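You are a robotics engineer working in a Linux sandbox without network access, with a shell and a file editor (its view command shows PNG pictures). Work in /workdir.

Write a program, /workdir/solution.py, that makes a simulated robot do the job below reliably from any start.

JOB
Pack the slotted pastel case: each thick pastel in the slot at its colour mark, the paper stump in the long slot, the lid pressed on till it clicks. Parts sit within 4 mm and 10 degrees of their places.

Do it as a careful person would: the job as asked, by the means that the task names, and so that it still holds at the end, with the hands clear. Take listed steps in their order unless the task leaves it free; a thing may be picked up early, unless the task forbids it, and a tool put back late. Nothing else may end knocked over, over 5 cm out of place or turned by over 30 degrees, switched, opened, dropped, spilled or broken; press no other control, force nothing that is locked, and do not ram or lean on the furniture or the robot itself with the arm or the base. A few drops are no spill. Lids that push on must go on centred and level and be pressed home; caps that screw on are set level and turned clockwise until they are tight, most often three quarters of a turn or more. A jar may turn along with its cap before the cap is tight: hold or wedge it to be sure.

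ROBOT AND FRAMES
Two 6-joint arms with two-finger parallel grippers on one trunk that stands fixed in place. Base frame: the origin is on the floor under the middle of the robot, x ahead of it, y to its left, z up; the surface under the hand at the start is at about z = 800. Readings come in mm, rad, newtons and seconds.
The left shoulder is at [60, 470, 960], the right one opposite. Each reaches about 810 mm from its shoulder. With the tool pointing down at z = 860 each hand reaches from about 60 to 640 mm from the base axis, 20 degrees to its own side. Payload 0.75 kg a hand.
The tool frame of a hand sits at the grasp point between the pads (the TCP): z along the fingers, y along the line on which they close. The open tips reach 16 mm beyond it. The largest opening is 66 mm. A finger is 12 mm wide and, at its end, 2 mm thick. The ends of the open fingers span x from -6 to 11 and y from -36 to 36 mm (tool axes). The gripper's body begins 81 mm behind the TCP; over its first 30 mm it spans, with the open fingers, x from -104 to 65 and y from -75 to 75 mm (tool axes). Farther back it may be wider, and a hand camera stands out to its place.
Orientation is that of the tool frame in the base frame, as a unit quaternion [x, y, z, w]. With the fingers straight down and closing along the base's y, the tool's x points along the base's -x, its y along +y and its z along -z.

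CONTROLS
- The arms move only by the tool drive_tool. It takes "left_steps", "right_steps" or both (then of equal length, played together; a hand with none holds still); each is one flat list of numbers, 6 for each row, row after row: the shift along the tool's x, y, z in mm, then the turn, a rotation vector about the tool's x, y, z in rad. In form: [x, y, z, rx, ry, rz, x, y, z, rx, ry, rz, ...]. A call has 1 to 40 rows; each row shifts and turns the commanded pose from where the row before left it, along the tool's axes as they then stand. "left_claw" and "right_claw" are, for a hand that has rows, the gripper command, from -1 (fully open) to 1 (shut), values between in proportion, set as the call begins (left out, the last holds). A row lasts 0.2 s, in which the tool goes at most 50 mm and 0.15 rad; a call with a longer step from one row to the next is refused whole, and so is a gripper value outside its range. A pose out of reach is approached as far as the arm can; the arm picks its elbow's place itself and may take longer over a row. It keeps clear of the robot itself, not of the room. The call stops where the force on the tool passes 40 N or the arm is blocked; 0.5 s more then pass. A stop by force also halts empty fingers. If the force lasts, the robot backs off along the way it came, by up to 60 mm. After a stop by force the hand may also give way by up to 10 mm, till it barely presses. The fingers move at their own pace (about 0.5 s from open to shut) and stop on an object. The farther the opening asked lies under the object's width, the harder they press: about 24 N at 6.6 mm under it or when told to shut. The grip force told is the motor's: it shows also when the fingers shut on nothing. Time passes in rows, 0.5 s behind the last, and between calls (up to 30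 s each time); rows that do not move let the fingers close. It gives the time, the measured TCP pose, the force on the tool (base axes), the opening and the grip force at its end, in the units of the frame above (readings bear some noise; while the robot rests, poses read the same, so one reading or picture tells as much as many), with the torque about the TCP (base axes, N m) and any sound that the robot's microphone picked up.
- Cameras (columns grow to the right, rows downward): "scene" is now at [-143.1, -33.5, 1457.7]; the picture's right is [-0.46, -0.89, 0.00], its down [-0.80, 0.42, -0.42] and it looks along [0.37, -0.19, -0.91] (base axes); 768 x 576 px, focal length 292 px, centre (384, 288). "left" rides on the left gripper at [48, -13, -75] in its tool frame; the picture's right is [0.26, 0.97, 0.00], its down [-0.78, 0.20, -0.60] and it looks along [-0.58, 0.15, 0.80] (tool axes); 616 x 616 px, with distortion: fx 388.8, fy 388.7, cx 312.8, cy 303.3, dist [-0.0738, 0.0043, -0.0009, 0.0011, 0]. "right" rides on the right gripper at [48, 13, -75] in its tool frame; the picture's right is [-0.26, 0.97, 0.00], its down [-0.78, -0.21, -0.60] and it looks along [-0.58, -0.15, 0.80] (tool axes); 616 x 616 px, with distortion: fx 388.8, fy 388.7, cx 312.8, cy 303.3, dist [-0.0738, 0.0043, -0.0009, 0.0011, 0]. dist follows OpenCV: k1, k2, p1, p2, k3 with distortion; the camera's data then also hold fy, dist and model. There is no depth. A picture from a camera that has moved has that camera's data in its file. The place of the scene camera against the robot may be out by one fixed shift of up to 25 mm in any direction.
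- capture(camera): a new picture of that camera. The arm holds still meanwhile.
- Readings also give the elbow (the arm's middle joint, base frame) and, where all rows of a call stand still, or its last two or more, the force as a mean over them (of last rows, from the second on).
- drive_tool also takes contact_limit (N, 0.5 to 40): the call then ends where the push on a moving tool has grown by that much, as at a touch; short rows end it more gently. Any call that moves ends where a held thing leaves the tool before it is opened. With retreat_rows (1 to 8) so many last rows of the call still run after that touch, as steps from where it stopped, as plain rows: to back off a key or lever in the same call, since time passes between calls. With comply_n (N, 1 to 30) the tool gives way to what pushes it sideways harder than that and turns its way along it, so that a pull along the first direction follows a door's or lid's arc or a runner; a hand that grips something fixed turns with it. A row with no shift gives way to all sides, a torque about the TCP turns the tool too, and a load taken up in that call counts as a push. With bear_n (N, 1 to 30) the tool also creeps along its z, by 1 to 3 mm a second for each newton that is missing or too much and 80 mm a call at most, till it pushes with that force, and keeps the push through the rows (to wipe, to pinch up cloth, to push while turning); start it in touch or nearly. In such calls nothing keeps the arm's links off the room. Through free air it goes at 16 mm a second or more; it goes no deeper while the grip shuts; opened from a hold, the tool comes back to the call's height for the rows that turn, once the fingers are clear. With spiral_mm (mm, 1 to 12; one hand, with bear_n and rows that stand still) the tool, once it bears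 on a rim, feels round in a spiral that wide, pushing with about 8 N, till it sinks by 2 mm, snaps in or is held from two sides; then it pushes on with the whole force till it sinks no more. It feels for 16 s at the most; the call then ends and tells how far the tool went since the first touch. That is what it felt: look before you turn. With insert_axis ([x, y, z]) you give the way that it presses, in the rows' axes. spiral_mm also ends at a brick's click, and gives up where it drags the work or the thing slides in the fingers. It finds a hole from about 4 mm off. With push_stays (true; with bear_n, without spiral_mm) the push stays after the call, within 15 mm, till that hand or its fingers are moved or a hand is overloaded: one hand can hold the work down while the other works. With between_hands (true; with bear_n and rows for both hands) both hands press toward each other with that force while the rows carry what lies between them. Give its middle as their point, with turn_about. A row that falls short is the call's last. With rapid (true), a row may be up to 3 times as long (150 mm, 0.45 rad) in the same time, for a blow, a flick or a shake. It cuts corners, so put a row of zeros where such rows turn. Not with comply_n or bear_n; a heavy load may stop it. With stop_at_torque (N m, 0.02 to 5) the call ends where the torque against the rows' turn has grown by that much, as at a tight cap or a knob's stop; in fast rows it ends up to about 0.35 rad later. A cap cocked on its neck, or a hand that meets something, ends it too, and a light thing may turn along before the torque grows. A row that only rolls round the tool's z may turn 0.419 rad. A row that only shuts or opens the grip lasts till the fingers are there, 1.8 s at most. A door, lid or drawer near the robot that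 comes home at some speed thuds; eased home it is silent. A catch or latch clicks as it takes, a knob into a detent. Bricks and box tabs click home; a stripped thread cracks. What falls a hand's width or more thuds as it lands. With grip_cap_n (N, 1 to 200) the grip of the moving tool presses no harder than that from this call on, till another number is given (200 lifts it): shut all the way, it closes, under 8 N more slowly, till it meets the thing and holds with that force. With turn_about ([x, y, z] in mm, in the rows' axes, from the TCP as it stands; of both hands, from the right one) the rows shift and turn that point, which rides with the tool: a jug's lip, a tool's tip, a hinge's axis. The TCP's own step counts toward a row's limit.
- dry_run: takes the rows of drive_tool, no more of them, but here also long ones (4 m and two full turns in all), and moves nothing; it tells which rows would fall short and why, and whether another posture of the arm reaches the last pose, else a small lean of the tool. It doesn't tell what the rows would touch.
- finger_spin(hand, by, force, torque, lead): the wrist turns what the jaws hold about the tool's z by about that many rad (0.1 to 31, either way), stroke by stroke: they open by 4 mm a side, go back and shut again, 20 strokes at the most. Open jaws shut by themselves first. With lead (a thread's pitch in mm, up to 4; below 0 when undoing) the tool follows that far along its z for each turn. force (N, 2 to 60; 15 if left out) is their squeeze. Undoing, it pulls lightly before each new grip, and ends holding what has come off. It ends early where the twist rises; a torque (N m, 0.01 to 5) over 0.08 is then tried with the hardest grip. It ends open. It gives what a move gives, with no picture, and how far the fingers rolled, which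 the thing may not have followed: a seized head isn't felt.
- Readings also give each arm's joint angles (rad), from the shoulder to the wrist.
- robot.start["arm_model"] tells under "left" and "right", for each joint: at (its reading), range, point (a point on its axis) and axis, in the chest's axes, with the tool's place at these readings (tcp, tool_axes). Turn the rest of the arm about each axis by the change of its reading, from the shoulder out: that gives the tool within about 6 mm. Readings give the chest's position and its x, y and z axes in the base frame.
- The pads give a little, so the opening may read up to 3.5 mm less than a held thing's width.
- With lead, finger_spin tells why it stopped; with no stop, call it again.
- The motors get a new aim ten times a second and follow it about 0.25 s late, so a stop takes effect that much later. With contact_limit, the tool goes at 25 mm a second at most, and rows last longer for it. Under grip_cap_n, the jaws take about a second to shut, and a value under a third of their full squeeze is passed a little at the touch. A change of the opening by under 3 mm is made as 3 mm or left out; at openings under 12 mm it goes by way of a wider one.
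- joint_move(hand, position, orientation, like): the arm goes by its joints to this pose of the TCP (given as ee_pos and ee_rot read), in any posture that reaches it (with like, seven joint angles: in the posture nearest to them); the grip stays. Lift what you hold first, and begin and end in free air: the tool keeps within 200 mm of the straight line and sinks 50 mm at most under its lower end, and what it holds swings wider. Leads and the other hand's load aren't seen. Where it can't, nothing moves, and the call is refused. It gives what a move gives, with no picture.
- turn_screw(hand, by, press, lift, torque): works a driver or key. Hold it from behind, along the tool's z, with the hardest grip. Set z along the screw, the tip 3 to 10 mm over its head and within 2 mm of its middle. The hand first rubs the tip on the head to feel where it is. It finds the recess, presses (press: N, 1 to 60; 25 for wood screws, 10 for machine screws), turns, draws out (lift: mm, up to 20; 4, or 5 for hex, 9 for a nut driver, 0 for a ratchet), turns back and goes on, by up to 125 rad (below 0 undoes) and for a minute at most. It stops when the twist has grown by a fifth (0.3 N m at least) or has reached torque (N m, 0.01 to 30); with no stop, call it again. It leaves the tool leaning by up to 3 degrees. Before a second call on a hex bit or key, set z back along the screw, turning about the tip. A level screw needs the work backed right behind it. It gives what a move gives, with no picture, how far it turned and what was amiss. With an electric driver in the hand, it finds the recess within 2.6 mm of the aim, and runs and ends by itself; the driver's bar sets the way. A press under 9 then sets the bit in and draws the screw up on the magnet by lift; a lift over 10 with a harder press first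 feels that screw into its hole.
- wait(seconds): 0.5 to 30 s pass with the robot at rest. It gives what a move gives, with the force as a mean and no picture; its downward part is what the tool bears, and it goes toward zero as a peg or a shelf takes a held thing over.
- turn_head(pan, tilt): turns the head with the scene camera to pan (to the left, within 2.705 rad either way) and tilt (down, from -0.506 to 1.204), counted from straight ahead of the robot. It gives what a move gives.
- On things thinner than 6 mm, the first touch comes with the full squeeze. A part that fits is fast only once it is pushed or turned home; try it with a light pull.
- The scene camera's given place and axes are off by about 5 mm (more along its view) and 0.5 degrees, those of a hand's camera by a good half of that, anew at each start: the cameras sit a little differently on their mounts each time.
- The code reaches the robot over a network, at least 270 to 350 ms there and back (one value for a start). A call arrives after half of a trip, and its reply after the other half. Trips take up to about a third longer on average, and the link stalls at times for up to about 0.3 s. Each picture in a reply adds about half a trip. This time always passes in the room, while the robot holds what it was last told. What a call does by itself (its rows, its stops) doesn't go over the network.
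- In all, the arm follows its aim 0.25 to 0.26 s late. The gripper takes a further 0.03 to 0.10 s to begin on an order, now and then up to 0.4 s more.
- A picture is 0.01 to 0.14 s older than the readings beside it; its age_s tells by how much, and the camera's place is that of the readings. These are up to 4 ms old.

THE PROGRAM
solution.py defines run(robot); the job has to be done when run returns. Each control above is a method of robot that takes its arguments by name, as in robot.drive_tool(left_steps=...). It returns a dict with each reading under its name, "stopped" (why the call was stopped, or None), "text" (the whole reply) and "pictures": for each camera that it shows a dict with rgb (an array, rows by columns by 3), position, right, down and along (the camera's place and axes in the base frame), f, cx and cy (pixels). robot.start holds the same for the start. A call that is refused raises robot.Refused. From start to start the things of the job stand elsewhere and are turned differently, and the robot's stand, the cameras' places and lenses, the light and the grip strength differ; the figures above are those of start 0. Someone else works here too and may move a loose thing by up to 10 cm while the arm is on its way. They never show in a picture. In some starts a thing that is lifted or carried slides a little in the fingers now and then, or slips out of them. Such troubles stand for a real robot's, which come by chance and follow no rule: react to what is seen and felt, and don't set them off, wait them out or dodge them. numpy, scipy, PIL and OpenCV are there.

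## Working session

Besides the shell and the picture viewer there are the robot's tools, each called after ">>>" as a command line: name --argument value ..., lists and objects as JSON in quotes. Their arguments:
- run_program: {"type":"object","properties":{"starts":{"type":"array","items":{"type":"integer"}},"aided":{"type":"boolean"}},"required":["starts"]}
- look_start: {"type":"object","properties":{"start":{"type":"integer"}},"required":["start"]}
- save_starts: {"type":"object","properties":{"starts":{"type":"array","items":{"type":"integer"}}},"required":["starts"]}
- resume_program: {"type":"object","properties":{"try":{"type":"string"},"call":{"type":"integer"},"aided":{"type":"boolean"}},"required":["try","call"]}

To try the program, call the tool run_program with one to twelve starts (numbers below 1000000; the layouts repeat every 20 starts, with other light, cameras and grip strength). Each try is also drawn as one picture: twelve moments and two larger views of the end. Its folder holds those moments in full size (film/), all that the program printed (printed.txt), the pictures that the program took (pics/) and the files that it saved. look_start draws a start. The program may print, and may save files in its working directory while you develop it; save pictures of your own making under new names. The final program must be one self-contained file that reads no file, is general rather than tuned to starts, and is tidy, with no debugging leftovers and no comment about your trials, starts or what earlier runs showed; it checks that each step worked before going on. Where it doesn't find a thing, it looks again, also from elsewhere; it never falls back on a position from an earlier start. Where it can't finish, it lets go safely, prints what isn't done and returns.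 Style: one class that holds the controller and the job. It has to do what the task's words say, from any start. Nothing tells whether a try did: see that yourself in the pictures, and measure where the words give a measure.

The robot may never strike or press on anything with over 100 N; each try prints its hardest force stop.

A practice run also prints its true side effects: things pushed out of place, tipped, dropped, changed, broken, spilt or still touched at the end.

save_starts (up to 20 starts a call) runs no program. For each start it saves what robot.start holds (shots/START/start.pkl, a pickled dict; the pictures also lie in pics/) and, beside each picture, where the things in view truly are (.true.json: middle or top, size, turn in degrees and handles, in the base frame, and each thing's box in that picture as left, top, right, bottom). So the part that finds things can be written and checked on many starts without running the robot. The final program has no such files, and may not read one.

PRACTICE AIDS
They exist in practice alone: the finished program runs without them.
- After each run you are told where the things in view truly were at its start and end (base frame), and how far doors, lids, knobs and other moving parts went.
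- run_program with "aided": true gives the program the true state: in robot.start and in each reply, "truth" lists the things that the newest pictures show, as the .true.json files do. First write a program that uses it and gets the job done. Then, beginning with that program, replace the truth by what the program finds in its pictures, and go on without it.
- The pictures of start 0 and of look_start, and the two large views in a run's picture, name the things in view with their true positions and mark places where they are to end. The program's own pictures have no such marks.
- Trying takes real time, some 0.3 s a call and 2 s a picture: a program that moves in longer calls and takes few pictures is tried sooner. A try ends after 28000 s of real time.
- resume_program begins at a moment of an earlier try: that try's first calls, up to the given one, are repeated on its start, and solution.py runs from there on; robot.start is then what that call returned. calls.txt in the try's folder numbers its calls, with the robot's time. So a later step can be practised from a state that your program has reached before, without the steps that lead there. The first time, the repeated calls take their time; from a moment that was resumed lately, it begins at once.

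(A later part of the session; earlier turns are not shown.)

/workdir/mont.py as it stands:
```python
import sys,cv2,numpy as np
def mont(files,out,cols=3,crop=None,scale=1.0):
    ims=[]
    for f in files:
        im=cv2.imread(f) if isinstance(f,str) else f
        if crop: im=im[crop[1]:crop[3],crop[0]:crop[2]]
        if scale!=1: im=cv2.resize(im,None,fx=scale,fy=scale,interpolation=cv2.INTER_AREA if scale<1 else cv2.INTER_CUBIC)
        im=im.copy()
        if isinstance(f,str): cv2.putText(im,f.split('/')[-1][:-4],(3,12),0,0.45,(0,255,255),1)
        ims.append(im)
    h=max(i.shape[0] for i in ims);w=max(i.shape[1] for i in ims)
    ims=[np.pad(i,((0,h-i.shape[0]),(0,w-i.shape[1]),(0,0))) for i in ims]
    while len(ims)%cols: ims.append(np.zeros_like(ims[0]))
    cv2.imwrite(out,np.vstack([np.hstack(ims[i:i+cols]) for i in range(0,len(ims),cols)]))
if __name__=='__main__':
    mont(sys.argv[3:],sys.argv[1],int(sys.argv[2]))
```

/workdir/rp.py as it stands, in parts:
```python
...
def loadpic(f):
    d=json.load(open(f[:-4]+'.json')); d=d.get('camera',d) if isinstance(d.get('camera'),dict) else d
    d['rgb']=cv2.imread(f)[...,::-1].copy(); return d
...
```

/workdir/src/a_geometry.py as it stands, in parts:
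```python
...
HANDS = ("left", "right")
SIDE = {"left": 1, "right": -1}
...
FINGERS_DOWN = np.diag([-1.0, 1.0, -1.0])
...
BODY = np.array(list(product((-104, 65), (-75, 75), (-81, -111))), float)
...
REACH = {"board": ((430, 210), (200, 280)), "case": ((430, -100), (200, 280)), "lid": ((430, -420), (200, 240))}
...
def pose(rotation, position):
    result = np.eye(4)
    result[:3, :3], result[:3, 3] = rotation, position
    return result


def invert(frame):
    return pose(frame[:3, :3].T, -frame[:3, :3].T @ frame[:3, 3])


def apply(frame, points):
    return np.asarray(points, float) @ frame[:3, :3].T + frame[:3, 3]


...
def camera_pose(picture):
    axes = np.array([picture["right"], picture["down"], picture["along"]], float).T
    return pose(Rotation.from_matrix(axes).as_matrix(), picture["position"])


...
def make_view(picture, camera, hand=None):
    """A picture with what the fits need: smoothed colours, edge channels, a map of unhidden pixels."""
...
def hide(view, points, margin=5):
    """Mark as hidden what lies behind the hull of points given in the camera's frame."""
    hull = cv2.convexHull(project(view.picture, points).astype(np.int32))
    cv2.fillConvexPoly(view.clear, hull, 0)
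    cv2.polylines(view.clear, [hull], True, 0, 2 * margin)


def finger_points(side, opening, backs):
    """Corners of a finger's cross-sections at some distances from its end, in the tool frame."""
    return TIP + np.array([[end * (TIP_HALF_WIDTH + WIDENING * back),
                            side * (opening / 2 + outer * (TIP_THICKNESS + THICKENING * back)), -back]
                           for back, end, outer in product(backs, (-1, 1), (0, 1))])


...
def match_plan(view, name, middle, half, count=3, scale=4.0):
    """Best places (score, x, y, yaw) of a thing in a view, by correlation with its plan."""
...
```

```bash
cd /workdir && cat src/e_job.py; cat src/y_dev.py; cat rp.py
```

```text
    # ------------------------------------------------------------ the lid

    def lid_place(self, name, lift=0.0, shift=0.0):
        """The lid's frame, with x toward the left, where it lies free or on the case, or off from there."""
        frame = self.frame(name)
        return facing_left(frame) @ pose(np.eye(3), [shift, 0, lift + LID_SEAT_Z * (name == "case")])

    def lid_grip(self, *places):
        """The most upright grip on the handle with which the arm reaches the lid in all these frames."""
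        for pitch in np.radians((0, 10, 20, 28, 35, 42)):
            grip = make_grip(0, pitch, 7)
            tools = [shifted(tool_on_lid(grip, lid), lift * Z) for lid in places for lift in (-5, 40)]
            if max(self.stretch(LID_HAND, tool) for tool in tools) < EASY_STRETCH:
                return grip
        raise Setback("the lid or the case is out of reach")

    def take_lid(self):
        """Look at the case and the lid as the hand will stand to them, and take the lid."""
        hand = LID_HAND
        self.confirm(hand, "lid")
        grip = self.lid_grip(self.lid_place("lid"), self.lid_place("case"))
        for name, back in (("case", 110), ("lid", 110), ("lid", 35), ("lid", 25)):
            self.travel(hand, backed(tool_on_lid(grip, self.lid_place(name)), back), opening=FULL_OPENING)
            if name not in self.look(hand, name, whole=back > 100).fits and back != 25:
                raise Setback(f"the {name} is not where it was")
        self.lift_lid(grip, self.lid_place("lid"))

    def lift_lid(self, grip, lid):
        """Shut the fingers on the handle of the lid that lies in this frame, and raise it clear of the case."""
        hand, tool = LID_HAND, tool_on_lid(grip, lid)
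        self.reach(hand, tool, opening=34)
        self.set_fingers(hand, 0, grip_cap_n=200)
        if not self.holding(hand):
            raise Setback("the fingers missed the lid's handle")
        local = invert(self.tool(hand)) @ lid
        self.arms[hand].grip = SimpleNamespace(centre=apply(local, LID_GRIP_Z * Z) * [1, 0, 1],
                                               axis=unit(local[:3, 0] * [1, 0, 1]))
        self.move(hand, shifted(tool, (LID_SEAT_Z + LID_LIFT) * Z), speed=10)
        self.measure_lid()

    def fetch_lid(self):
        """Find a lid that has slipped; if it has come down on the case, lay it back in its place."""
        hand = LID_HAND
        for pitch, yaw in ((-0.2, 0.0), (-0.1, 0.4), (-0.35, -0.4)):
            self.travel(hand, self.viewpoint(hand, self.fallen_lid, 300, pitch, yaw), height=100, opening=FULL_OPENING)
            lid = fit_fallen_lid(self.look(hand), self.fallen_lid)
            if lid is not None:
                break
        else:
            self.fallen_lid = None
            raise Setback("the lid that slipped was not found")
        if lid[2, 3] < self.table + 5:
            self.state[STATE["lid"]] = *lid[:2, 3], heading(lid[:, 0])
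        else:
            grip = self.lid_grip(lid, self.lid_place("lid"))
            self.travel(hand, backed(tool_on_lid(grip, lid), 40), height=100)
            self.lift_lid(grip, lid)
            self.set_down(hand)
        self.fallen_lid = None

    def held_lid(self):
        """The lid's frame within the tool's."""
        grip = self.arms[LID_HAND].grip
        axes = FINGERS_DOWN @ frame_along(FINGERS_DOWN @ grip.axis)
        return pose(axes, grip.centre - LID_GRIP_Z * axes[:, 2])

    def measure_lid(self):
        """See how the lid sits in the fingers."""
        hand = LID_HAND
        if not self.holding(hand):
            raise Setback("the lid slipped out of the fingers")
        rods, self.rods = self.rods, []
        view, self.rods = self.look(hand), rods
        lid = fit_held_lid(view, self.mount(hand), self.held_lid())
        if lid is None:
            raise Setback("the lid does not show as it should in the fingers")
        self.arms[hand].grip = SimpleNamespace(centre=apply(lid, LID_GRIP_Z * Z), axis=lid[:3, 0])

    def case_under_lid(self):
        """Whether the free hand's camera finds the case under the lid that is held over it."""
        hand, target = OTHER[LID_HAND], self.lid_place("case", 2, 70)[:3, 3]
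        corners = list(product((-CASE_HALF[0], CASE_HALF[0]), (-CASE_HALF[1], CASE_HALF[1]), (0, LID_Z)))
        for pitch, roll in ((0.3, -0.65), (0.45, -0.4)):
            self.travel(hand, self.viewpoint(hand, target, 270, pitch, 0, roll, ahead=-0.3), opening=FULL_OPENING)
            view = self.look(hand)
            hide(view, apply(invert(view.camera) @ self.tool(LID_HAND) @ self.held_lid(), corners))
            fit = self.fit_thing(view, "case")
            if fit.good and fit.corner:
                return True
        return False

    def lid_over(self, *place):
        return tool_on_lid(self.arms[LID_HAND].grip, self.lid_place(*place))

    def press_lid(self, shift):
        """Lower the lid level on the case and push it down, harder and harder, till it is heard to click."""
        hand, arm = LID_HAND, self.arms[LID_HAND]
        self.heard = ""
        self.move(hand, self.lid_over("case", -2, shift), speed=3)
        for _ in range(14):
            deeper = [shifted(arm.command, -depth * Z) for depth in (1.5, 3, 4.5, 4.5, 4.5)]
            if "snap" in self.heard or self.drive(hand, deeper):
                break
        return "snap" in self.heard

    def close_lid(self):
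        """Put the lid on; where it does not click, lift it and try a little farther along the case."""
        hand = LID_HAND
        self.take_lid()
        for shift in (0.0, 1.5, -1.5):
            self.move(hand, self.lid_over("case", LID_LIFT), speed=18)
            self.measure_lid()
            self.settle(hand, self.lid_over("case", LID_LIFT), within=1.5)
            if not self.case_under_lid():
                raise Setback("the case is not under the lid")
            self.move(hand, self.lid_over("case", 9, shift), speed=4)
            self.measure_lid()
            self.settle(hand, self.lid_over("case", 9, shift), within=0.5)
            if self.press_lid(shift):
                self.lid_closed, self.arms[hand].grip = True, None
                self.move(hand, self.tool(hand))
                return self.let_go(hand, 40)
        raise Setback("the lid did not click")

    # ------------------------------------------------------------ the job

    def pack_rods(self):
        """Take each loose rod to its slot, the stump last; one that blocks a slot makes way first."""
        while len(self.packed()) < len(self.rods):
            loose = sorted((rod for rod in self.rods if not rod.packed),
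                           key=lambda rod: (rod.support != "case", NAMES.index(rod.name)))
            ready = [rod for rod in loose if self.vacant(SLOTS[rod.name], rod)]
            if ready:
                self.transfer(ready[0], SLOTS[ready[0].name])
            elif self.free_grooves(loose[0]):
                self.transfer(loose[0], self.free_grooves(loose[0])[0])
            else:
                raise Setback(f"there is no room to put the {title(loose[0].name)} aside")

    def centre_rods(self):
        """Once all are in, bring those that lie at an end of their slots to the middle, and look again."""
        while self.centrings < CENTRINGS and len(self.packed()) == len(NAMES):
            astray = [rod for rod in self.rods if abs(rod.offset) > OFF_CENTRE]
            if not astray:
                return
            self.centrings += 1
            for rod in astray:
                self.slide(rod)
            self.inspect()

    def set_down(self, hand):
        """Lay down what a hand holds: the lid where it came from, a rod in a groove or slot within reach."""
        arm = self.arms[hand]
        if arm.load is None:
            self.travel(hand, self.lid_over("lid", 10), height=LID_GRIP_Z + LID_SEAT_Z + LID_LIFT, speed=15)
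            self.move(hand, self.lid_over("lid", 0.5), speed=4)
            return self.let_go(hand, 40)
        own = [SLOTS[arm.load.name]] if self.vacant(SLOTS[arm.load.name], arm.load) else []
        for place in own + self.free_grooves(arm.load):
            if self.placing(hand, arm.load, arm.grip, place):
                return self.put(hand, place)
        self.lower_and_open(hand)

    def lower_and_open(self, hand):
        tool = self.tool(hand)
        below = apply(tool, self.arms[hand].grip.centre)
        height = self.heights(below[None], self.arms[hand].load, 25)[0] + (12 if self.arms[hand].load else LID_GRIP_Z)
        self.move(hand, shifted(tool, (height - below[2]) * Z), speed=8)
        self.let_go(hand, 30)

    def recover(self):
        """After a setback: draw the empty hands back, lay down what is still held, and clear the view."""
        for hand in sorted(HANDS, key=lambda hand: self.arms[hand].grip is not None and self.holding(hand)):
            arm = self.arms[hand]
            try:
                if arm.grip and self.holding(hand):
                    self.move(hand, shifted(self.tool(hand), 15 * Z), speed=8)
                    self.set_down(hand)
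            except Setback as trouble:
                print(f"While laying down what was held, {trouble}.")
            try:
                if arm.grip and not arm.load and not self.holding(hand):
                    self.fallen_lid = np.r_[self.tool(hand)[:2, 3], self.table + LID_Z]
                elif arm.grip and self.holding(hand):
                    self.lower_and_open(hand)
                if self.tool(hand)[2, 3] < self.table + 120:
                    self.let_go(hand, max(26, self.opening(hand)))
                arm.grip = arm.load = None
                self.park(hand)
            except Setback as trouble:
                print(f"While drawing back, {trouble}.")

    def attempt(self, number):
        if not np.isfinite(self.far_limit):
            self.prepare()
        if self.fallen_lid is not None:
            self.fetch_lid()
        self.take_stock(yaw=(0.0, 0.35, -0.35)[number % 3])
        if len(self.packed()) < len(self.rods):
            self.pack_rods()
            self.inspect()
        self.centre_rods()
        if len(self.packed()) < len(NAMES):
            raise Setback("not everything is in its slot")
        self.close_lid()

    def do_job(self):
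        for number in range(ATTEMPTS):
            try:
                if not self.lid_closed:
                    self.attempt(number)
                for hand in HANDS:
                    self.park(hand)
                break
            except (Setback, np.linalg.LinAlgError, cv2.error) as trouble:
                print(f"Setback: {trouble}.")
                self.recover()
        missing = [title(name) for name in NAMES if name not in self.packed()]
        print("The case is packed and shut." if self.lid_closed else
              f"Not done: the lid is not on; not in their slots: {', '.join(missing) or 'none'}.")

# ======== development only
import pickle, time, traceback
np.set_printoptions(suppress=True, linewidth=200, precision=1)
def plain(r): return {k:v for k,v in vars(r).items()}
class Dev(PastelPacker):
    def __init__(s, robot):
        s.log=[]; s.events=[]; s.tag=None; s.settles=[]; s.npic=0; s.ncall=0; s.truth={}; s.t0=time.process_time()
        cap=robot.capture; drv=robot.drive_tool
        class R:
            start=robot.start; Refused=robot.Refused
            def capture(_, camera):
                r=cap(camera=camera); s.npic+=1; s.note_truth(r); return r
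            def drive_tool(_, **k):
                r=drv(**k); s.note_truth(r); s.ncall+=1
                if r['stopped']: print('!!',s.npic,r['stopped'][:110])
                if r.get('heard'): s.ev('heard',r['heard'])
                return r
            def __getattr__(_, n): return getattr(robot,n)
        s.note_truth(robot.start)
        super().__init__(R())
    def ev(s,*a): s.events.append(f"[{s.npic} t{s.reading['clock']:.0f}] "+' '.join(str(x) for x in a))
    def note_truth(s,r):
        for t in r.get('truth',[]): s.truth[t['name']]=t
    def look(s,hand,*names,**kw):
        import sys
        stack=[]; f=sys._getframe(1)
        while f and f.f_code.co_name!='run': stack.append(f.f_code.co_name); f=f.f_back
        kind=[k for k in ('slide','examine','check_slot','survey','inspect','confirm','locate','aim_at','aim_at_held','measure_grip','measure_lid','case_under_lid','take_lid','fetch_lid','shift_by_ends','transfer') if k in stack]
        kind=[k for k in stack if k in kind][:1]; tag=({'aim_at':'aim','aim_at_held':'pass','measure_grip':'grip','transfer':'seat'}.get(kind[0],kind[0]),) if kind else None
        if tag and tag[0] in('aim','pass','grip','seat'): tag+=(s.now,)
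        v=super().look(hand,*names,**kw); v.n=s.npic
        s.log.append(dict(n=s.npic,hand=hand,camera=v.camera,tool=v.tool,joints=v.joints,opening=v.opening,state=s.state.copy(),spread=s.spread.copy(),truth=dict(s.truth),clock=s.reading['clock'],names=names,fits=list(v.fits),grips={h:s.arms[h].grip and plain(s.arms[h].grip) for h in HANDS},rods=[plain(r) for r in s.rods],tag=tag,tools={h:s.tool(h) for h in HANDS},widths={h:s.opening(h) for h in HANDS}))
        return v
    def accept(s,view,name,fit):
        old=s.state[STATE[name]].copy(); super().accept(view,name,fit); d=(s.state[STATE[name]]-old)*[1,1,57.3]
        if s.far_limit<1e9 and abs(d).max()>2: s.ev('moved',name,d,fit.count,fit.shown)
    def transfer(s,rod,place): s.now=rod.name; s.ev('transfer',rod.name,place[0]); super().transfer(rod,place)
    def examine(s,rod):
        a=(rod.name,rod.centre,round(likeness_as(rod,rod.name),2)); super().examine(rod); s.ev('examine',*a,'->',round(likeness_as(rod,a[0]),2),round(merit(rod,a[0]),1),(rod.marks*100).round(),None if rod.tone is None else (rod.tone*100).round())
    def take_stock(s,yaw):
        super().take_stock(yaw); s.ev('stock',len(s.rods),[(r.name,round(float(r.likeness),2),round(float(colour_misfit(r.tone,r.name)),1)) for r in s.rods if not r.packed and hasattr(r,'likeness') and (r.likeness<.42 or colour_misfit(r.tone,r.name)>2.5)],len(s.packed()))
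    def close_views(s,hand,point): s.cv=point; return super().close_views(hand,point)
    def set_fingers(s,hand,opening,**k):
        super().set_fingers(hand,opening,**k)
        if (opening==0 and not s.holding(hand)) or (opening>0 and abs(s.opening(hand)-opening)>3): s.ev('fingers',hand,opening,s.opening(hand))
    def shift_by_ends(s,rod): s.ev('by ends',rod.name); super().shift_by_ends(rod)
    def plan(s,rod,place):
        a,b=super().plan(rod,place); s.events[-1]+=f' {a.hand[0]}{b.hand[0]} lift {a.lift:.1f} {b.lift:.1f} pitch {np.degrees(a.pitch):.0f} {np.degrees(b.pitch):.0f}'; return a,b
    def check_slot(s,hand,views,name,expected):
        n=s.npic; r=super().check_slot(hand,views,name,expected)
        if s.npic>n: s.ev('slot doubt',name,s.last_over,r)
        return r
    def aim_at(s,hand,rod):
        d=super().aim_at(hand,rod)
        if d is None or d>3: s.ev('aim',rod.name,d and round(d))
        return d
    def measure_grip(s,hand,*names):
        g=s.arms[hand].grip; v=super().measure_grip(hand,*names); h=s.arms[hand].grip; d=h.centre-g.centre; t=np.degrees(np.cross(g.axis,h.axis)[1])
        if abs(d).max()>3 or abs(t)>6: s.ev('slid',hand,d,round(t))
        return v
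    def measure_lid(s):
        g=s.arms['right'].grip; super().measure_lid(); h=s.arms['right'].grip; s.ev('lid',h.centre-g.centre,np.degrees(np.cross(g.axis,h.axis)))
    def press_lid(s,shift):
        z=lambda: apply(s.tool('right'),s.arms['right'].grip.centre)-apply(s.lid_place('case'),LID_GRIP_Z*Z)
        a=z(); r=super().press_lid(shift); s.ev('press',shift,a,z(),s.reading['right_wrist_force']); return r
    def overhang(s,views,name):
        r=super().overhang(views,name); s.last_over=getattr(s,'last_over',[])[-1:]+[None if r is None else round(float(r),1)]; return r
    def fit_fingers(s,v):
        r=super().fit_fingers(v)
        if not r: s.ev('fingers unclear',v.hand)
        return r
    def inspect(s,yaw=0.0):
        super().inspect(yaw); s.ev('offsets',' '.join(f'{r.name[:3]}{r.offset:+.1f}' for r in s.rods))
    def slide(s,rod):
        s.ev('slide',rod.name,rod.offset); super().slide(rod)
    def recover(s): s.ev('recover',s.opening('left'),s.opening('right')); super().recover()
    def save(s):
        pickle.dump((s.log,{k:v for k,v in s.robot.start.items() if k!='pictures'},s.settles),open('log.pkl','wb')); open('events.txt','w').write('\n'.join(s.events)+'\n')
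        print('cpu',round(time.process_time()-s.t0),'pics',s.npic,'clock',round(s.reading['clock']))
import pickle,json,glob,os,sys,cv2,numpy as np
import solution as S
from solution import *
from mont import mont
def loadpic(f):
    d=json.load(open(f[:-4]+'.json')); d=d.get('camera',d) if isinstance(d.get('camera'),dict) else d
    d['rgb']=cv2.imread(f)[...,::-1].copy(); return d
class Run:
    def __init__(s,name,new=True):
        s.dir=name if os.path.isdir(name) else sorted(glob.glob(f'runs/{name}*'))[-1]
        s.log,st=pickle.load(open(s.dir+('/log2.pkl' if new and os.path.exists(s.dir+'/log2.pkl') else '/log.pkl'),'rb'))[:2]
        st['pictures']={c:loadpic(f) for c in('left','right','scene') for f in glob.glob(f'{s.dir}/pics/000_{c}.png')}
        s.files=[f for f in sorted(glob.glob(s.dir+'/pics/*.png'),key=lambda f:int(os.path.basename(f).split('_')[0])) if not os.path.basename(f).startswith('000')]
        s.p=PastelPacker(SimpleNamespace(start=st)); s.e={e['n']:e for e in s.log}
    def file(s,n): return s.files[n-1]
    def view(s,n,before=False):
        e=s.e[n]; p=s.p
        src=e
        if before:
            i=s.log.index(e) if False else [k for k,x in enumerate(s.log) if x is e][0]
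            src=s.log[i-1] if i else None
        if src: p.state,p.spread=src['state'].copy(),src['spread'].copy()
        v=make_view(loadpic(s.file(n)),None,e['hand']); v.joints=e['joints']; v.opening=e['opening']; v.fits={}; v.n=n
        p.hide_hand(v); p.place_camera(v); v.free=v.clear.copy(); v.near_free=cv2.dilate(v.clear,np.ones((25,25)))
        if not before: v.camera,v.tool=e['camera'],e['tool']
        return v
def canvas(v,k=1):
    im=v.picture['rgb'][...,::-1].copy()
    return cv2.resize(im,None,fx=k,fy=k,interpolation=cv2.INTER_CUBIC) if k!=1 else im
def dots(im,px,col=(0,255,0),k=1):
    for q in px: cv2.circle(im,tuple(np.round((np.clip(q,-999,9999)+.5)*k-.5).astype(int).tolist()),1,col,-1)
def draw_model(im,v,frame,edges,col=(0,255,0),k=1):
    cam=invert(frame)@v.camera
    dots(im,project(v.picture,apply(invert(cam),edges(cam[:3,3]).points)),col,k)
def truth_of(e,name):
    key={'case':'slotted','lid':'lid','stump':'thick paper','board':'board'}.get(name,'thick '+name)
    l=[t for k,t in e['truth'].items() if key in k]; return l[0] if l else None
def link(e,ref):
    b=truth_of(e,ref); x,y,yw=e['state'][STATE[ref]]; yaw=np.radians(b['yaw'])
    if np.cos(yaw-yw)<0: yaw+=np.pi
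    return pose(turn(yw*Z),[x,y,e['state'][33]])@invert(pose(turn(yaw*Z),[*b['centre'][:2],800]))
def true_rod2(e,name,ref):
    M=link(e,ref); t=truth_of(e,name); a=np.radians(t['yaw'])
    return apply(M,t['centre']),M[:3,:3]@[np.cos(a),np.sin(a),0]
NAMES=MARKS[1]+MARKS[-1]+(STUMP,)
def half_of(n): return STUMP_HALF if n==STUMP else PASTEL_HALF
def draw_rod(im,v,cam,c,a,half,col=(0,255,0),k=1):
    P,_=rod_outline(cam[:3,3],c[None],a[None],half); dots(im,project(v.picture,apply(invert(cam),P.reshape(-1,3))),col,k)
np.set_printoptions(precision=1,suppress=True,linewidth=200)
class Replay(PastelPacker):
    """Runs the filter again over the pictures of a try."""
    def __init__(s,name,last=999):
        s.r=r=Run(name,False); s.k=0; s.last=last; s.out=[]
        def capture(camera):
            s.k+=1; return {'pictures':{camera:loadpic(r.file(s.k))}}
        super().__init__(SimpleNamespace(start=r.p.robot.start,capture=capture))
    def travel(s,*a,**k): pass
    def park(s,*a): pass
    def joints(s,hand,read=None): return s.r.e[s.k]['joints']
    def opening(s,hand): e=s.r.e[s.k]; return e['opening'] if hand==e['hand'] else 16
    def tool(s,hand): return s.r.e[s.k]['tools'][hand]
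    def look(s,hand,*names):
        assert s.r.e[s.k+1]['hand']==hand
        s.rods=[SimpleNamespace(**dict(x,support=None)) for x in s.r.e[s.k+1]['rods']]
        before=s.state.copy(); v=super().look(hand,*names); e=v.e=s.r.e[s.k]; v.n=s.k
        v.state=s.state.copy(); v.before=before
        v.jump={}
        for n in v.fits:
            def tip(st,tool): x,y,yaw=st[STATE[n]]; return turn(yaw*Z)@apply(invert(pose(turn(yaw*Z),[x,y,st[33]])),apply(tool,TIP))
            v.jump[n]=tip(s.state,v.tool)-tip(before,s.forward(hand,v.joints+before[STATE[hand]][:6]))
        s.out.append(v if e['tag'] in(('survey',),('inspect',)) else SimpleNamespace(**{k:x for k,x in vars(v).items() if k not in('rgb','channels','tones','clear','free','near_free','picture')})); return v
    def play(s,stop=None):
        done=set()
        for e in s.r.log:
            if e['n']>s.last: break
            s.k=e['n']-1; h=e['hand']
            if e['tag'] or e['names']: s.look(h,*e['names'])
            elif h not in done:
                if s.fit_fingers(s.look(h)): done.add(h)
            else:
                name='board' if h=='left' else 'lid' if abs(e['state'][30])>1 else 'case'
                if name in done: continue
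                s.state[STATE[name]]=e['state'][STATE[name]]; v=s.look(h); fit=s.search(v,name)
                if fit and fit.sides>=3: s.accept(v,name,fit); done.add(name)
        if len(done)<5: print('not found',done)
        return s
def recache(name):
    """Writes log2.pkl: the log with cameras and states from the present filter."""
    s=Replay(name).play(); by={v.n:v for v in s.out}; log=[]
    for e in s.r.log:
        if e['n'] in by: v=by[e['n']]; log.append(dict(e,camera=v.camera,tool=v.tool,state=v.state,fits=list(v.fits)))
    st={k:v for k,v in s.robot.start.items() if k!='pictures'}
    pickle.dump((log,st),open(s.r.dir+'/log2.pkl','wb'))
def true_pitch(t):
    """|pitch| of a rod in degrees from its box."""
    L,W,H=t['size']; L,W,H=(46.6,16.6,16.2) if L<60 else (128,16.2,16.2)
    if 'foot_top_z' not in t: return 0.
    h=np.ptp(t['foot_top_z']); ct=np.cos(np.radians(t.get('tilt',0))); ps=np.radians(np.arange(0,40,.25))
    ps=ps[np.cos(ps)>=abs(ct)-1e-9]; cr=np.clip(abs(ct)/np.cos(ps),0,1)
    hs=L*np.sin(ps)+(W*np.sqrt(1-cr**2)+H*cr)*np.cos(ps)
    return float(np.degrees(ps[np.argmin(abs(hs-h))]))
```

View /workdir/runs/016_start196/pics/026_scene.png

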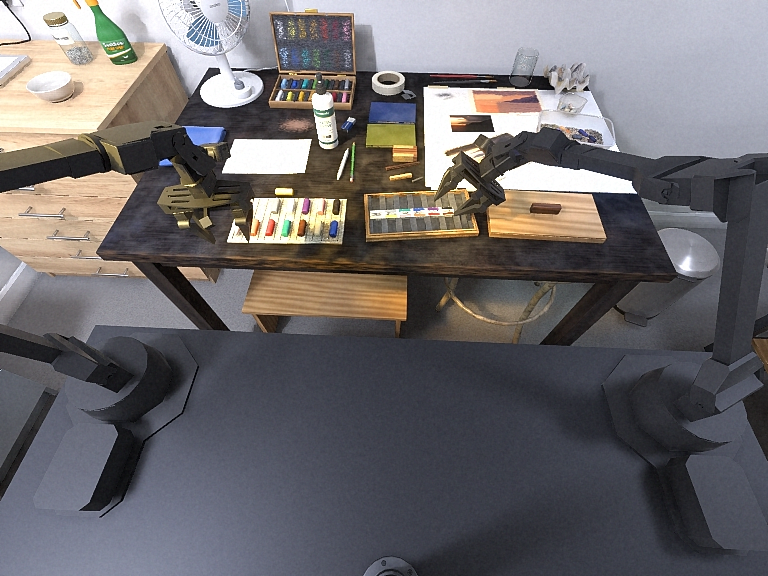

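```bash
cd /workdir && ls runs/016_start196/pics/*scene.png | head -20; cat > t98.py <<'EOF'
from rp import *
import glob
fs=sorted(glob.glob('runs/016_start196/pics/*scene.png'),key=lambda f:int(os.path.basename(f).split('_')[0]))[:8]
for f in fs:
    pic=loadpic(f); v=make_view(pic,camera_pose(pic)); m,h=REACH['board']
    print(f[-14:],[np.round(np.array(c)*[100,1,1,57]).astype(int).tolist() for c in match_plan(v,'board',np.r_[m,800.],h,count=6)])
mont(fs[3:7],'pics/m.png',2,scale=.9)
EOF
OMP_NUM_THREADS=1 timeout 500 python t98.py; ls shots | head -30; ls shots/16 shots/16/pics
```

```text
runs/016_start196/pics/000_scene.png
runs/016_start196/pics/004_scene.png
runs/016_start196/pics/015_scene.png
runs/016_start196/pics/026_scene.png
runs/016_start196/pics/031_scene.png
runs/016_start196/pics/042_scene.png
runs/016_start196/pics/067_scene.png
runs/016_start196/pics/078_scene.png
runs/016_start196/pics/089_scene.png
runs/016_start196/pics/094_scene.png
runs/016_start196/pics/104_scene.png
runs/016_start196/pics/127_scene.png
runs/016_start196/pics/137_scene.png
runs/016_start196/pics/147_scene.png
runs/016_start196/pics/151_scene.png
runs/016_start196/pics/161_scene.png
runs/016_start196/pics/183_scene.png
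runs/016_start196/pics/192_scene.png
runs/016_start196/pics/202_scene.png
runs/016_start196/pics/206_scene.png
/000_scene.png [[83, 482, 274, -90], [65, 482, 306, -90], [57, 258, 114, -96], [54, 510, -54, -78], [46, 258, 110, -72], [46, 482, 286, -66]]
/004_scene.png [[63, 254, 114, -90], [61, 482, 270, -90], [61, 518, -50, -84], [45, 502, 254, -107], [44, 478, 286, -66], [41, 502, 246, -66]]
/015_scene.png [[64, 254, 114, -90], [62, 482, 270, -90], [60, 518, -50, -84], [45, 502, 254, -107], [44, 478, 286, -66], [42, 502, 246, -66]]
/026_scene.png [[63, 254, 114, -90], [61, 482, 270, -90], [60, 522, -50, -84], [45, 502, 254, -107], [44, 478, 286, -66], [42, 502, 246, -66]]
/031_scene.png [[63, 254, 114, -90], [62, 482, 270, -90], [61, 518, -50, -84], [45, 502, 254, -107], [44, 478, 286, -66], [42, 502, 246, -66]]
/042_scene.png [[68, 518, -50, -84], [55, 250, 106, -84], [45, 510, -38, -107], [44, 302, 370, -131], [43, 242, 94, -60], [43, 282, 350, -131]]
/067_scene.png [[63, 254, 114, -90], [62, 482, 270, -90], [61, 518, -50, -84], [46, 502, 254, -107], [44, 498, 242, -72], [43, 478, 286, -66]]
/078_scene.png [[64, 254, 114, -90], [62, 482, 270, -90], [61, 518, -50, -84], [50, 494, 238, -78], [45, 502, 254, -107], [43, 478, 286, -66]]
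0
1
10
11
12
13
14
15
16
17
18
19
2
3
4
5
6
7
8
9
shots/16:
pics
start.pkl

shots/16/pics:
000_left.json
000_left.png
000_left.true.json
000_right.json
000_right.png
000_right.true.json
000_scene.json
000_scene.png
000_scene.true.json
```

View /workdir/pics/m.png

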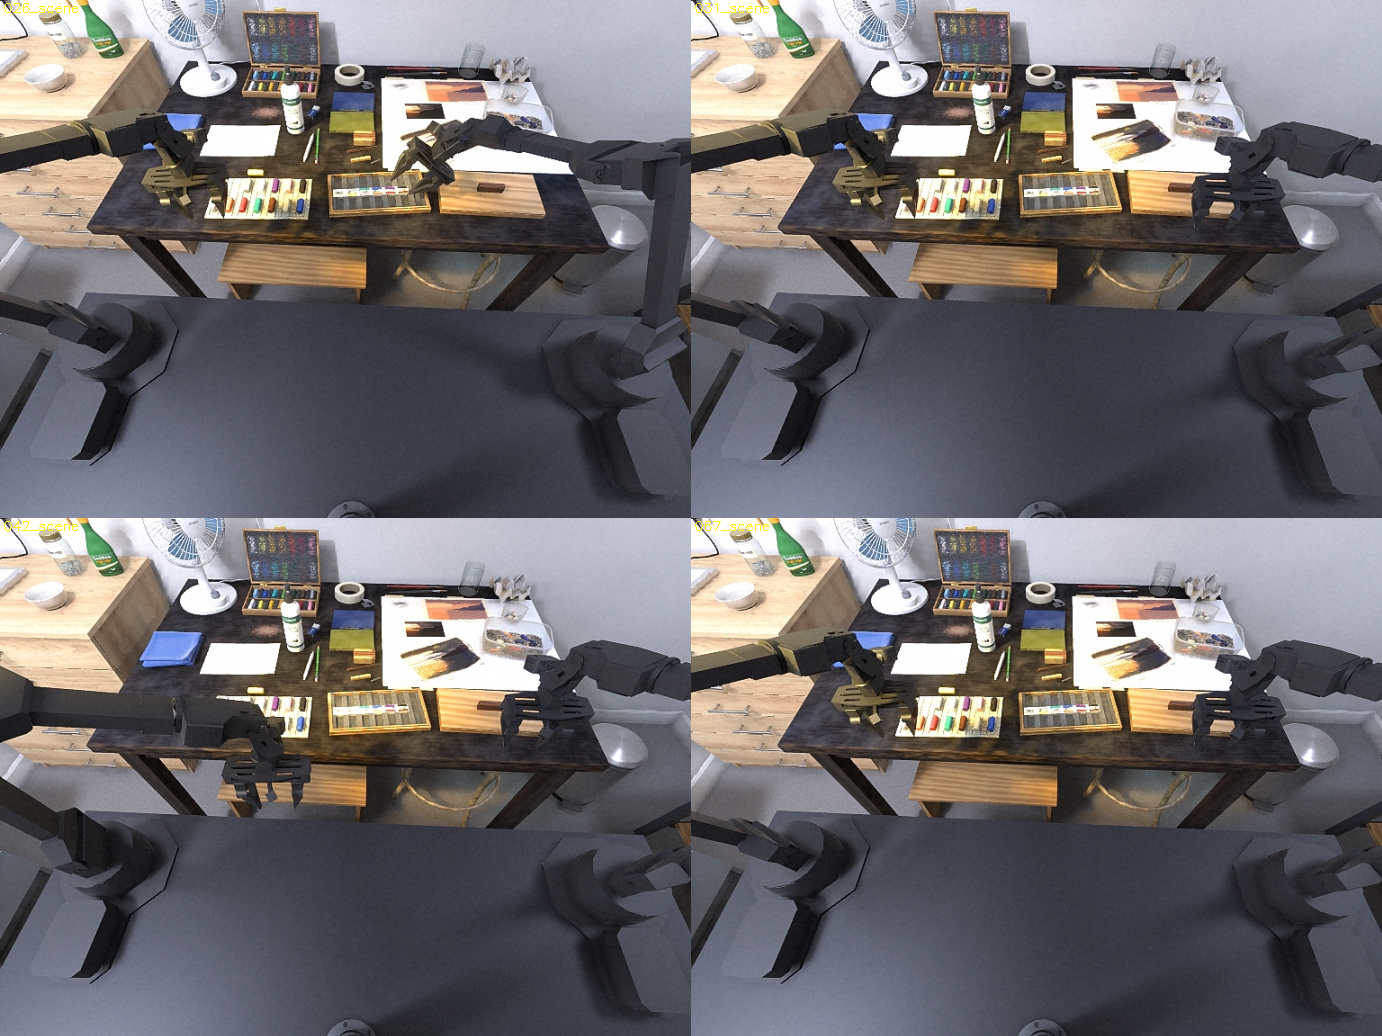

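```bash
cd /workdir && cat > t99.py <<'EOF'
from rp import *
import glob
for k in range(20):
    t=json.load(open(f'shots/{k}/pics/000_scene.true.json')); t=t if isinstance(t,list) else t.get('things',t)
    g=lambda key:[x for x in t if key in x['name']][0]
    s=''
    for key in('board','slotted','lid'):
        try: x=g(key); s+=f" {key} {x['centre'][:2]} {x['yaw']}"
        except Exception as e: s+=f' {key} ?'
    print(k,s)
print([x['name'] for x in t])
EOF
python t99.py; ls runs | tr '\n' ' '
```

```text
0  board [367.0, 113.0] -96.0 slotted [388.0, -211.0] -90.0 lid [355.0, -507.0] -87.0
1  board [407.0, 178.0] -99.0 slotted [431.0, -140.0] -84.0 lid [416.0, -467.0] 100.0
2  board [341.0, 178.0] -83.0 slotted [338.0, -163.0] -87.0 lid [338.0, -458.0] -92.0
3  board [464.0, 198.0] -79.0 slotted [491.0, -133.0] -93.0 lid [479.0, -444.0] -101.0
4  board [438.0, 165.0] -97.0 slotted [462.0, -161.0] -97.0 lid [468.0, -468.0] -88.0
5  board [353.0, 135.0] -90.0 slotted [356.0, -194.0] -95.0 lid [387.0, -520.0] -96.0
6  board ? slotted [365.0, -163.0] -89.0 lid [389.0, -463.0] -96.0
7  board [393.0, 277.0] -96.0 slotted [443.0, -49.0] -88.0 lid [417.0, -361.0] 91.0
8  board ? slotted [327.0, -83.0] -88.0 lid [369.0, -398.0] -103.0
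9  board [495.0, 234.0] -94.0 slotted [534.0, -107.0] -93.0 lid [528.0, -414.0] -94.0
10  board [381.0, 187.0] -92.0 slotted [435.0, -138.0] -97.0 lid [402.0, -463.0] -87.0
11  board [429.0, 180.0] -90.0 slotted [488.0, -161.0] -98.0 lid [490.0, -460.0] -90.0
12  board [410.0, 215.0] -90.0 slotted [402.0, -106.0] 84.0 lid [431.0, -417.0] -86.0
13  board [374.0, 109.0] -90.0 slotted [438.0, -205.0] -93.0 lid [420.0, -519.0] -82.0
14  board [483.0, 106.0] -88.0 slotted [487.0, -195.0] 86.0 lid [506.0, -502.0] 84.0
15  board [379.0, 236.0] -84.0 slotted [368.0, -94.0] 104.0 lid [334.0, -410.0] 97.0
16  board [505.0, 283.0] -88.0 slotted [534.0, -44.0] -83.0 lid [547.0, -356.0] -92.0
17  board [346.0, 157.0] -95.0 slotted [372.0, -154.0] -98.0 lid [389.0, -460.0] -93.0
18  board [461.0, 127.0] -78.0 slotted [469.0, -210.0] -87.0 lid [463.0, -513.0] -92.0
19  board [468.0, 198.0] -83.0 slotted [474.0, -155.0] -95.0 lid [426.0, -453.0] -89.0
['slotted pastel case', 'thick cream pastel', 'thick yellow pastel', 'thick pink pastel', 'thick orange pastel', 'thick red pastel', 'thick brown pastel', 'thick white pastel', 'thick grey pastel', 'thick teal pastel', 'thick blue pastel', 'thick purple pastel', 'thick black pastel', 'thick paper stump', 'pastel case lid', 'ribbed sorting board']
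002_start0 003_start12 003_start8 004_start0 004_start16 004_start8 005_start0 005_start16 006_start8 007_start25 007_start32 007_start36 008_start8 009_start42 009_start45 009_start50 009_start55 009_start56 009_start57 010_start100 011_start102 011_start104 011_start105 011_start106 011_start111 011_start112 011_start114 011_start117 012_start120 012_start122 012_start124 012_start125 012_start131 012_start132 012_start134 012_start137 013_start141 013_start143 013_start147 013_start148 013_start149 013_start150 013_start153 013_start155 013_start156 013_start158 013_start159 014_start141 014_start149 014_start156 014_start162 014_start163 014_start167 014_start168 014_start170 014_start172 014_start174 015_start149 015_start163 015_start170 015_start174 016_start181 016_start183 016_start189 016_start192 016_start194 016_start196 
```

```bash
cd /workdir && cat > t100.py <<'EOF'
from rp import *
import glob,re
from multiprocessing import Pool
T={}
for k in range(20):
    t=json.load(open(f'shots/{k}/pics/000_scene.true.json')); t=t if isinstance(t,list) else t.get('things',t)
    T[k]={n:next((x['centre'][:2] for x in t if key in x['name']),None) for n,key in(('board','board'),('case','slotted'),('lid','case lid'))}
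def job(d):
    k=int(d.split('start')[1])%20
    fs=sorted(glob.glob(d+'/pics/*scene.png'),key=lambda f:int(os.path.basename(f).split('_')[0]))
    if len(fs)<2: return d
    pic=loadpic(fs[1]); out=d[5:]
    for name in('board','case','lid'):
        out+=' | '+name
        for mask in(0,1):
            v=make_view(pic,camera_pose(pic))
            if mask:
                for h in HANDS:
                    tool=invert(v.camera)@pose(FINGERS_DOWN,[320,330*SIDE[h],960])
                    hide(v,apply(tool,np.vstack([finger_points(s,66,(0,60)) for s in(-1,1)]+[BODY])),3)
            m,h=REACH[name]; c=match_plan(v,name,np.r_[m,800.],h,count=5)
            if T[k][name] is None: out+=' ?'+str(np.round(c[0][1:3])); continue
            ok=[np.hypot(*(np.array(x[1:3])-T[k][name]))<60 for x in c]
            r=ok.index(True) if any(ok) else 9
            out+=f' {r}:{c[min(r,4)][0]:.2f}/{max([x[0] for x,o in zip(c,ok) if not o],default=0):.2f}'
    return out
ds=[d for d in sorted(glob.glob('runs/01[1-6]_*'))]
with Pool(2) as p:
    for o in p.imap(job,ds): print(o,flush=True)
EOF
OMP_NUM_THREADS=1 timeout 560 python t100.py
```

```text
011_start102 | board 0:0.85/0.61 1:0.85/0.87 | case 0:0.81/0.00 0:0.81/0.00 | lid 0:0.79/0.38 0:0.77/0.50
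011_start104 | board 0:0.83/0.40 0:0.83/0.40 | case 0:0.83/0.37 0:0.83/0.37 | lid 0:0.43/0.27 0:0.52/0.37
011_start105 | board 0:0.81/0.65 0:0.81/0.78 | case 0:0.85/0.00 0:0.85/0.38 | lid 0:0.68/0.53 0:0.73/0.60
011_start106 | board ?[358. 154.] ?[598. 302.] | case 0:0.82/0.00 0:0.82/0.00 | lid 0:0.63/0.45 0:0.75/0.54
011_start111 | board 0:0.80/0.34 0:0.80/0.41 | case 0:0.76/0.00 0:0.76/0.00 | lid 4:0.28/0.36 0:0.50/0.34
011_start112 | board 0:0.77/0.57 1:0.77/0.81 | case 0:0.80/0.38 0:0.80/0.38 | lid 0:0.55/0.35 0:0.72/0.40
011_start114 | board 0:0.75/0.56 0:0.75/0.56 | case 0:0.75/0.35 0:0.75/0.46 | lid 4:0.36/0.39 9:0.36/0.39
011_start117 | board 0:0.81/0.61 1:0.81/0.87 | case 0:0.79/0.00 0:0.79/0.34 | lid 0:0.60/0.42 0:0.71/0.53
012_start120 | board 0:0.77/0.65 0:0.77/0.67 | case 0:0.77/0.00 0:0.77/0.00 | lid 0:0.72/0.35 0:0.72/0.56
012_start122 | board 0:0.84/0.62 1:0.84/0.92 | case 0:0.79/0.34 0:0.79/0.34 | lid 0:0.80/0.48 0:0.79/0.48
012_start124 | board 0:0.76/0.51 0:0.76/0.51 | case 0:0.80/0.00 0:0.80/0.00 | lid 0:0.39/0.30 0:0.51/0.36
012_start125 | board 0:0.78/0.64 1:0.78/0.83 | case 0:0.82/0.00 0:0.82/0.00 | lid 0:0.63/0.48 0:0.68/0.55
012_start131 | board 0:0.78/0.40 0:0.78/0.40 | case 0:0.75/0.00 0:0.75/0.00 | lid 9:0.29/0.37 0:0.50/0.33
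012_start132 | board 0:0.76/0.57 1:0.76/0.81 | case 0:0.79/0.32 0:0.79/0.35 | lid 0:0.51/0.38 0:0.69/0.43
012_start134 | board 0:0.77/0.55 0:0.77/0.55 | case 0:0.80/0.00 0:0.80/0.00 | lid 9:0.37/0.40 9:0.36/0.40
012_start137 | board 0:0.80/0.63 1:0.80/0.88 | case 0:0.78/0.00 0:0.78/0.00 | lid 0:0.56/0.44 0:0.68/0.51
013_start141 | board 0:0.76/0.65 1:0.76/0.91 | case 0:0.82/0.00 0:0.82/0.00 | lid 0:0.55/0.37 0:0.71/0.46
013_start143 | board 0:0.79/0.37 0:0.79/0.38 | case 0:0.73/0.38 0:0.73/0.38 | lid 3:0.33/0.36 0:0.55/0.43
013_start147 | board 0:0.78/0.62 0:0.82/0.68 | case 0:0.66/0.38 0:0.66/0.34 | lid 0:0.61/0.46 0:0.80/0.51
013_start148 | board ?[334. 242.] ?[334. 242.] | case 0:0.75/0.34 0:0.75/0.34 | lid 0:0.71/0.00 0:0.68/0.55
013_start149 | board 0:0.74/0.58 1:0.73/0.74 | case 0:0.74/0.00 0:0.74/0.00 | lid 9:0.35/0.45 0:0.61/0.45
013_start150 | board 0:0.79/0.64 1:0.79/0.90 | case 0:0.82/0.00 0:0.82/0.00 | lid 0:0.60/0.37 0:0.72/0.51
013_start153 | board 0:0.81/0.53 0:0.81/0.53 | case 0:0.74/0.46 0:0.73/0.46 | lid 0:0.49/0.33 0:0.65/0.52
013_start155 | board 0:0.81/0.45 1:0.81/0.83 | case 0:0.75/0.33 0:0.75/0.33 | lid 0:0.83/0.00 0:0.81/0.55
013_start156 | board 1:0.57/0.57 0:0.73/0.50 | case 0:0.66/0.00 0:0.66/0.00 | lid 9:0.30/0.45 0:0.57/0.45
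013_start158 | board 0:0.84/0.48 0:0.84/0.48 | case 0:0.77/0.43 0:0.77/0.43 | lid 0:0.49/0.39 0:0.65/0.51
013_start159 | board 0:0.74/0.00 0:0.74/0.39 | case 0:0.83/0.00 0:0.83/0.00 | lid 0:0.56/0.39 0:0.72/0.48
014_start141 | board 0:0.76/0.65 1:0.76/0.91 | case 0:0.82/0.00 0:0.82/0.00 | lid 0:0.55/0.37 0:0.71/0.46
014_start149 | board 0:0.74/0.58 1:0.73/0.74 | case 0:0.74/0.00 0:0.74/0.00 | lid 9:0.34/0.45 0:0.61/0.45
014_start156 | board 1:0.57/0.57 0:0.73/0.50 | case 0:0.66/0.00 0:0.66/0.00 | lid 9:0.30/0.45 0:0.57/0.45
014_start162 | board 0:0.82/0.64 1:0.82/0.90 | case 0:0.79/0.00 0:0.79/0.00 | lid 0:0.77/0.38 0:0.75/0.53
014_start163 | board 0:0.75/0.45 0:0.75/0.45 | case 0:0.74/0.00 0:0.74/0.00 | lid 1:0.33/0.35 0:0.52/0.46
014_start167 | board 0:0.79/0.64 0:0.82/0.66 | case 0:0.68/0.35 0:0.68/0.32 | lid 0:0.62/0.40 0:0.78/0.00
014_start168 | board ?[326. 214.] ?[578. 346.] | case 0:0.77/0.34 0:0.77/0.34 | lid 0:0.75/0.35 0:0.74/0.48
014_start170 | board 0:0.81/0.50 0:0.81/0.58 | case 0:0.80/0.00 0:0.80/0.00 | lid 0:0.66/0.37 0:0.72/0.49
014_start172 | board 0:0.80/0.59 1:0.80/0.82 | case 0:0.80/0.00 0:0.80/0.00 | lid 0:0.55/0.35 0:0.77/0.39
014_start174 | board 0:0.80/0.53 0:0.80/0.53 | case 0:0.79/0.00 0:0.79/0.50 | lid 9:0.35/0.43 9:0.35/0.43
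015_start149 | board 0:0.75/0.58 1:0.74/0.74 | case 0:0.74/0.00 0:0.74/0.00 | lid 9:0.35/0.45 0:0.61/0.45
015_start163 | board 0:0.75/0.45 0:0.75/0.45 | case 0:0.74/0.00 0:0.74/0.00 | lid 1:0.33/0.35 0:0.51/0.46
015_start170 | board 0:0.81/0.50 0:0.81/0.58 | case 0:0.80/0.00 0:0.80/0.00 | lid 0:0.65/0.37 0:0.72/0.49
015_start174 | board 0:0.80/0.53 0:0.80/0.53 | case 0:0.79/0.00 0:0.79/0.50 | lid 9:0.35/0.43 9:0.35/0.43
016_start181 | board 0:0.73/0.48 0:0.73/0.60 | case 0:0.78/0.34 0:0.78/0.34 | lid 0:0.54/0.35 0:0.70/0.47
016_start183 | board 0:0.79/0.54 0:0.79/0.54 | case 0:0.69/0.32 0:0.69/0.32 | lid 0:0.44/0.38 0:0.55/0.41
016_start189 | board 0:0.71/0.61 0:0.72/0.67 | case 0:0.68/0.50 0:0.68/0.50 | lid 9:0.33/0.49 1:0.47/0.49
016_start192 | board 0:0.78/0.42 0:0.78/0.57 | case 0:0.78/0.00 0:0.78/0.34 | lid 0:0.51/0.34 0:0.69/0.00
016_start194 | board 0:0.81/0.54 0:0.81/0.54 | case 0:0.79/0.00 0:0.79/0.00 | lid 9:0.36/0.40 9:0.36/0.40
016_start196 | board 1:0.61/0.63 0:0.77/0.62 | case 0:0.68/0.00 0:0.68/0.00 | lid 9:0.35/0.46 0:0.54/0.46
```

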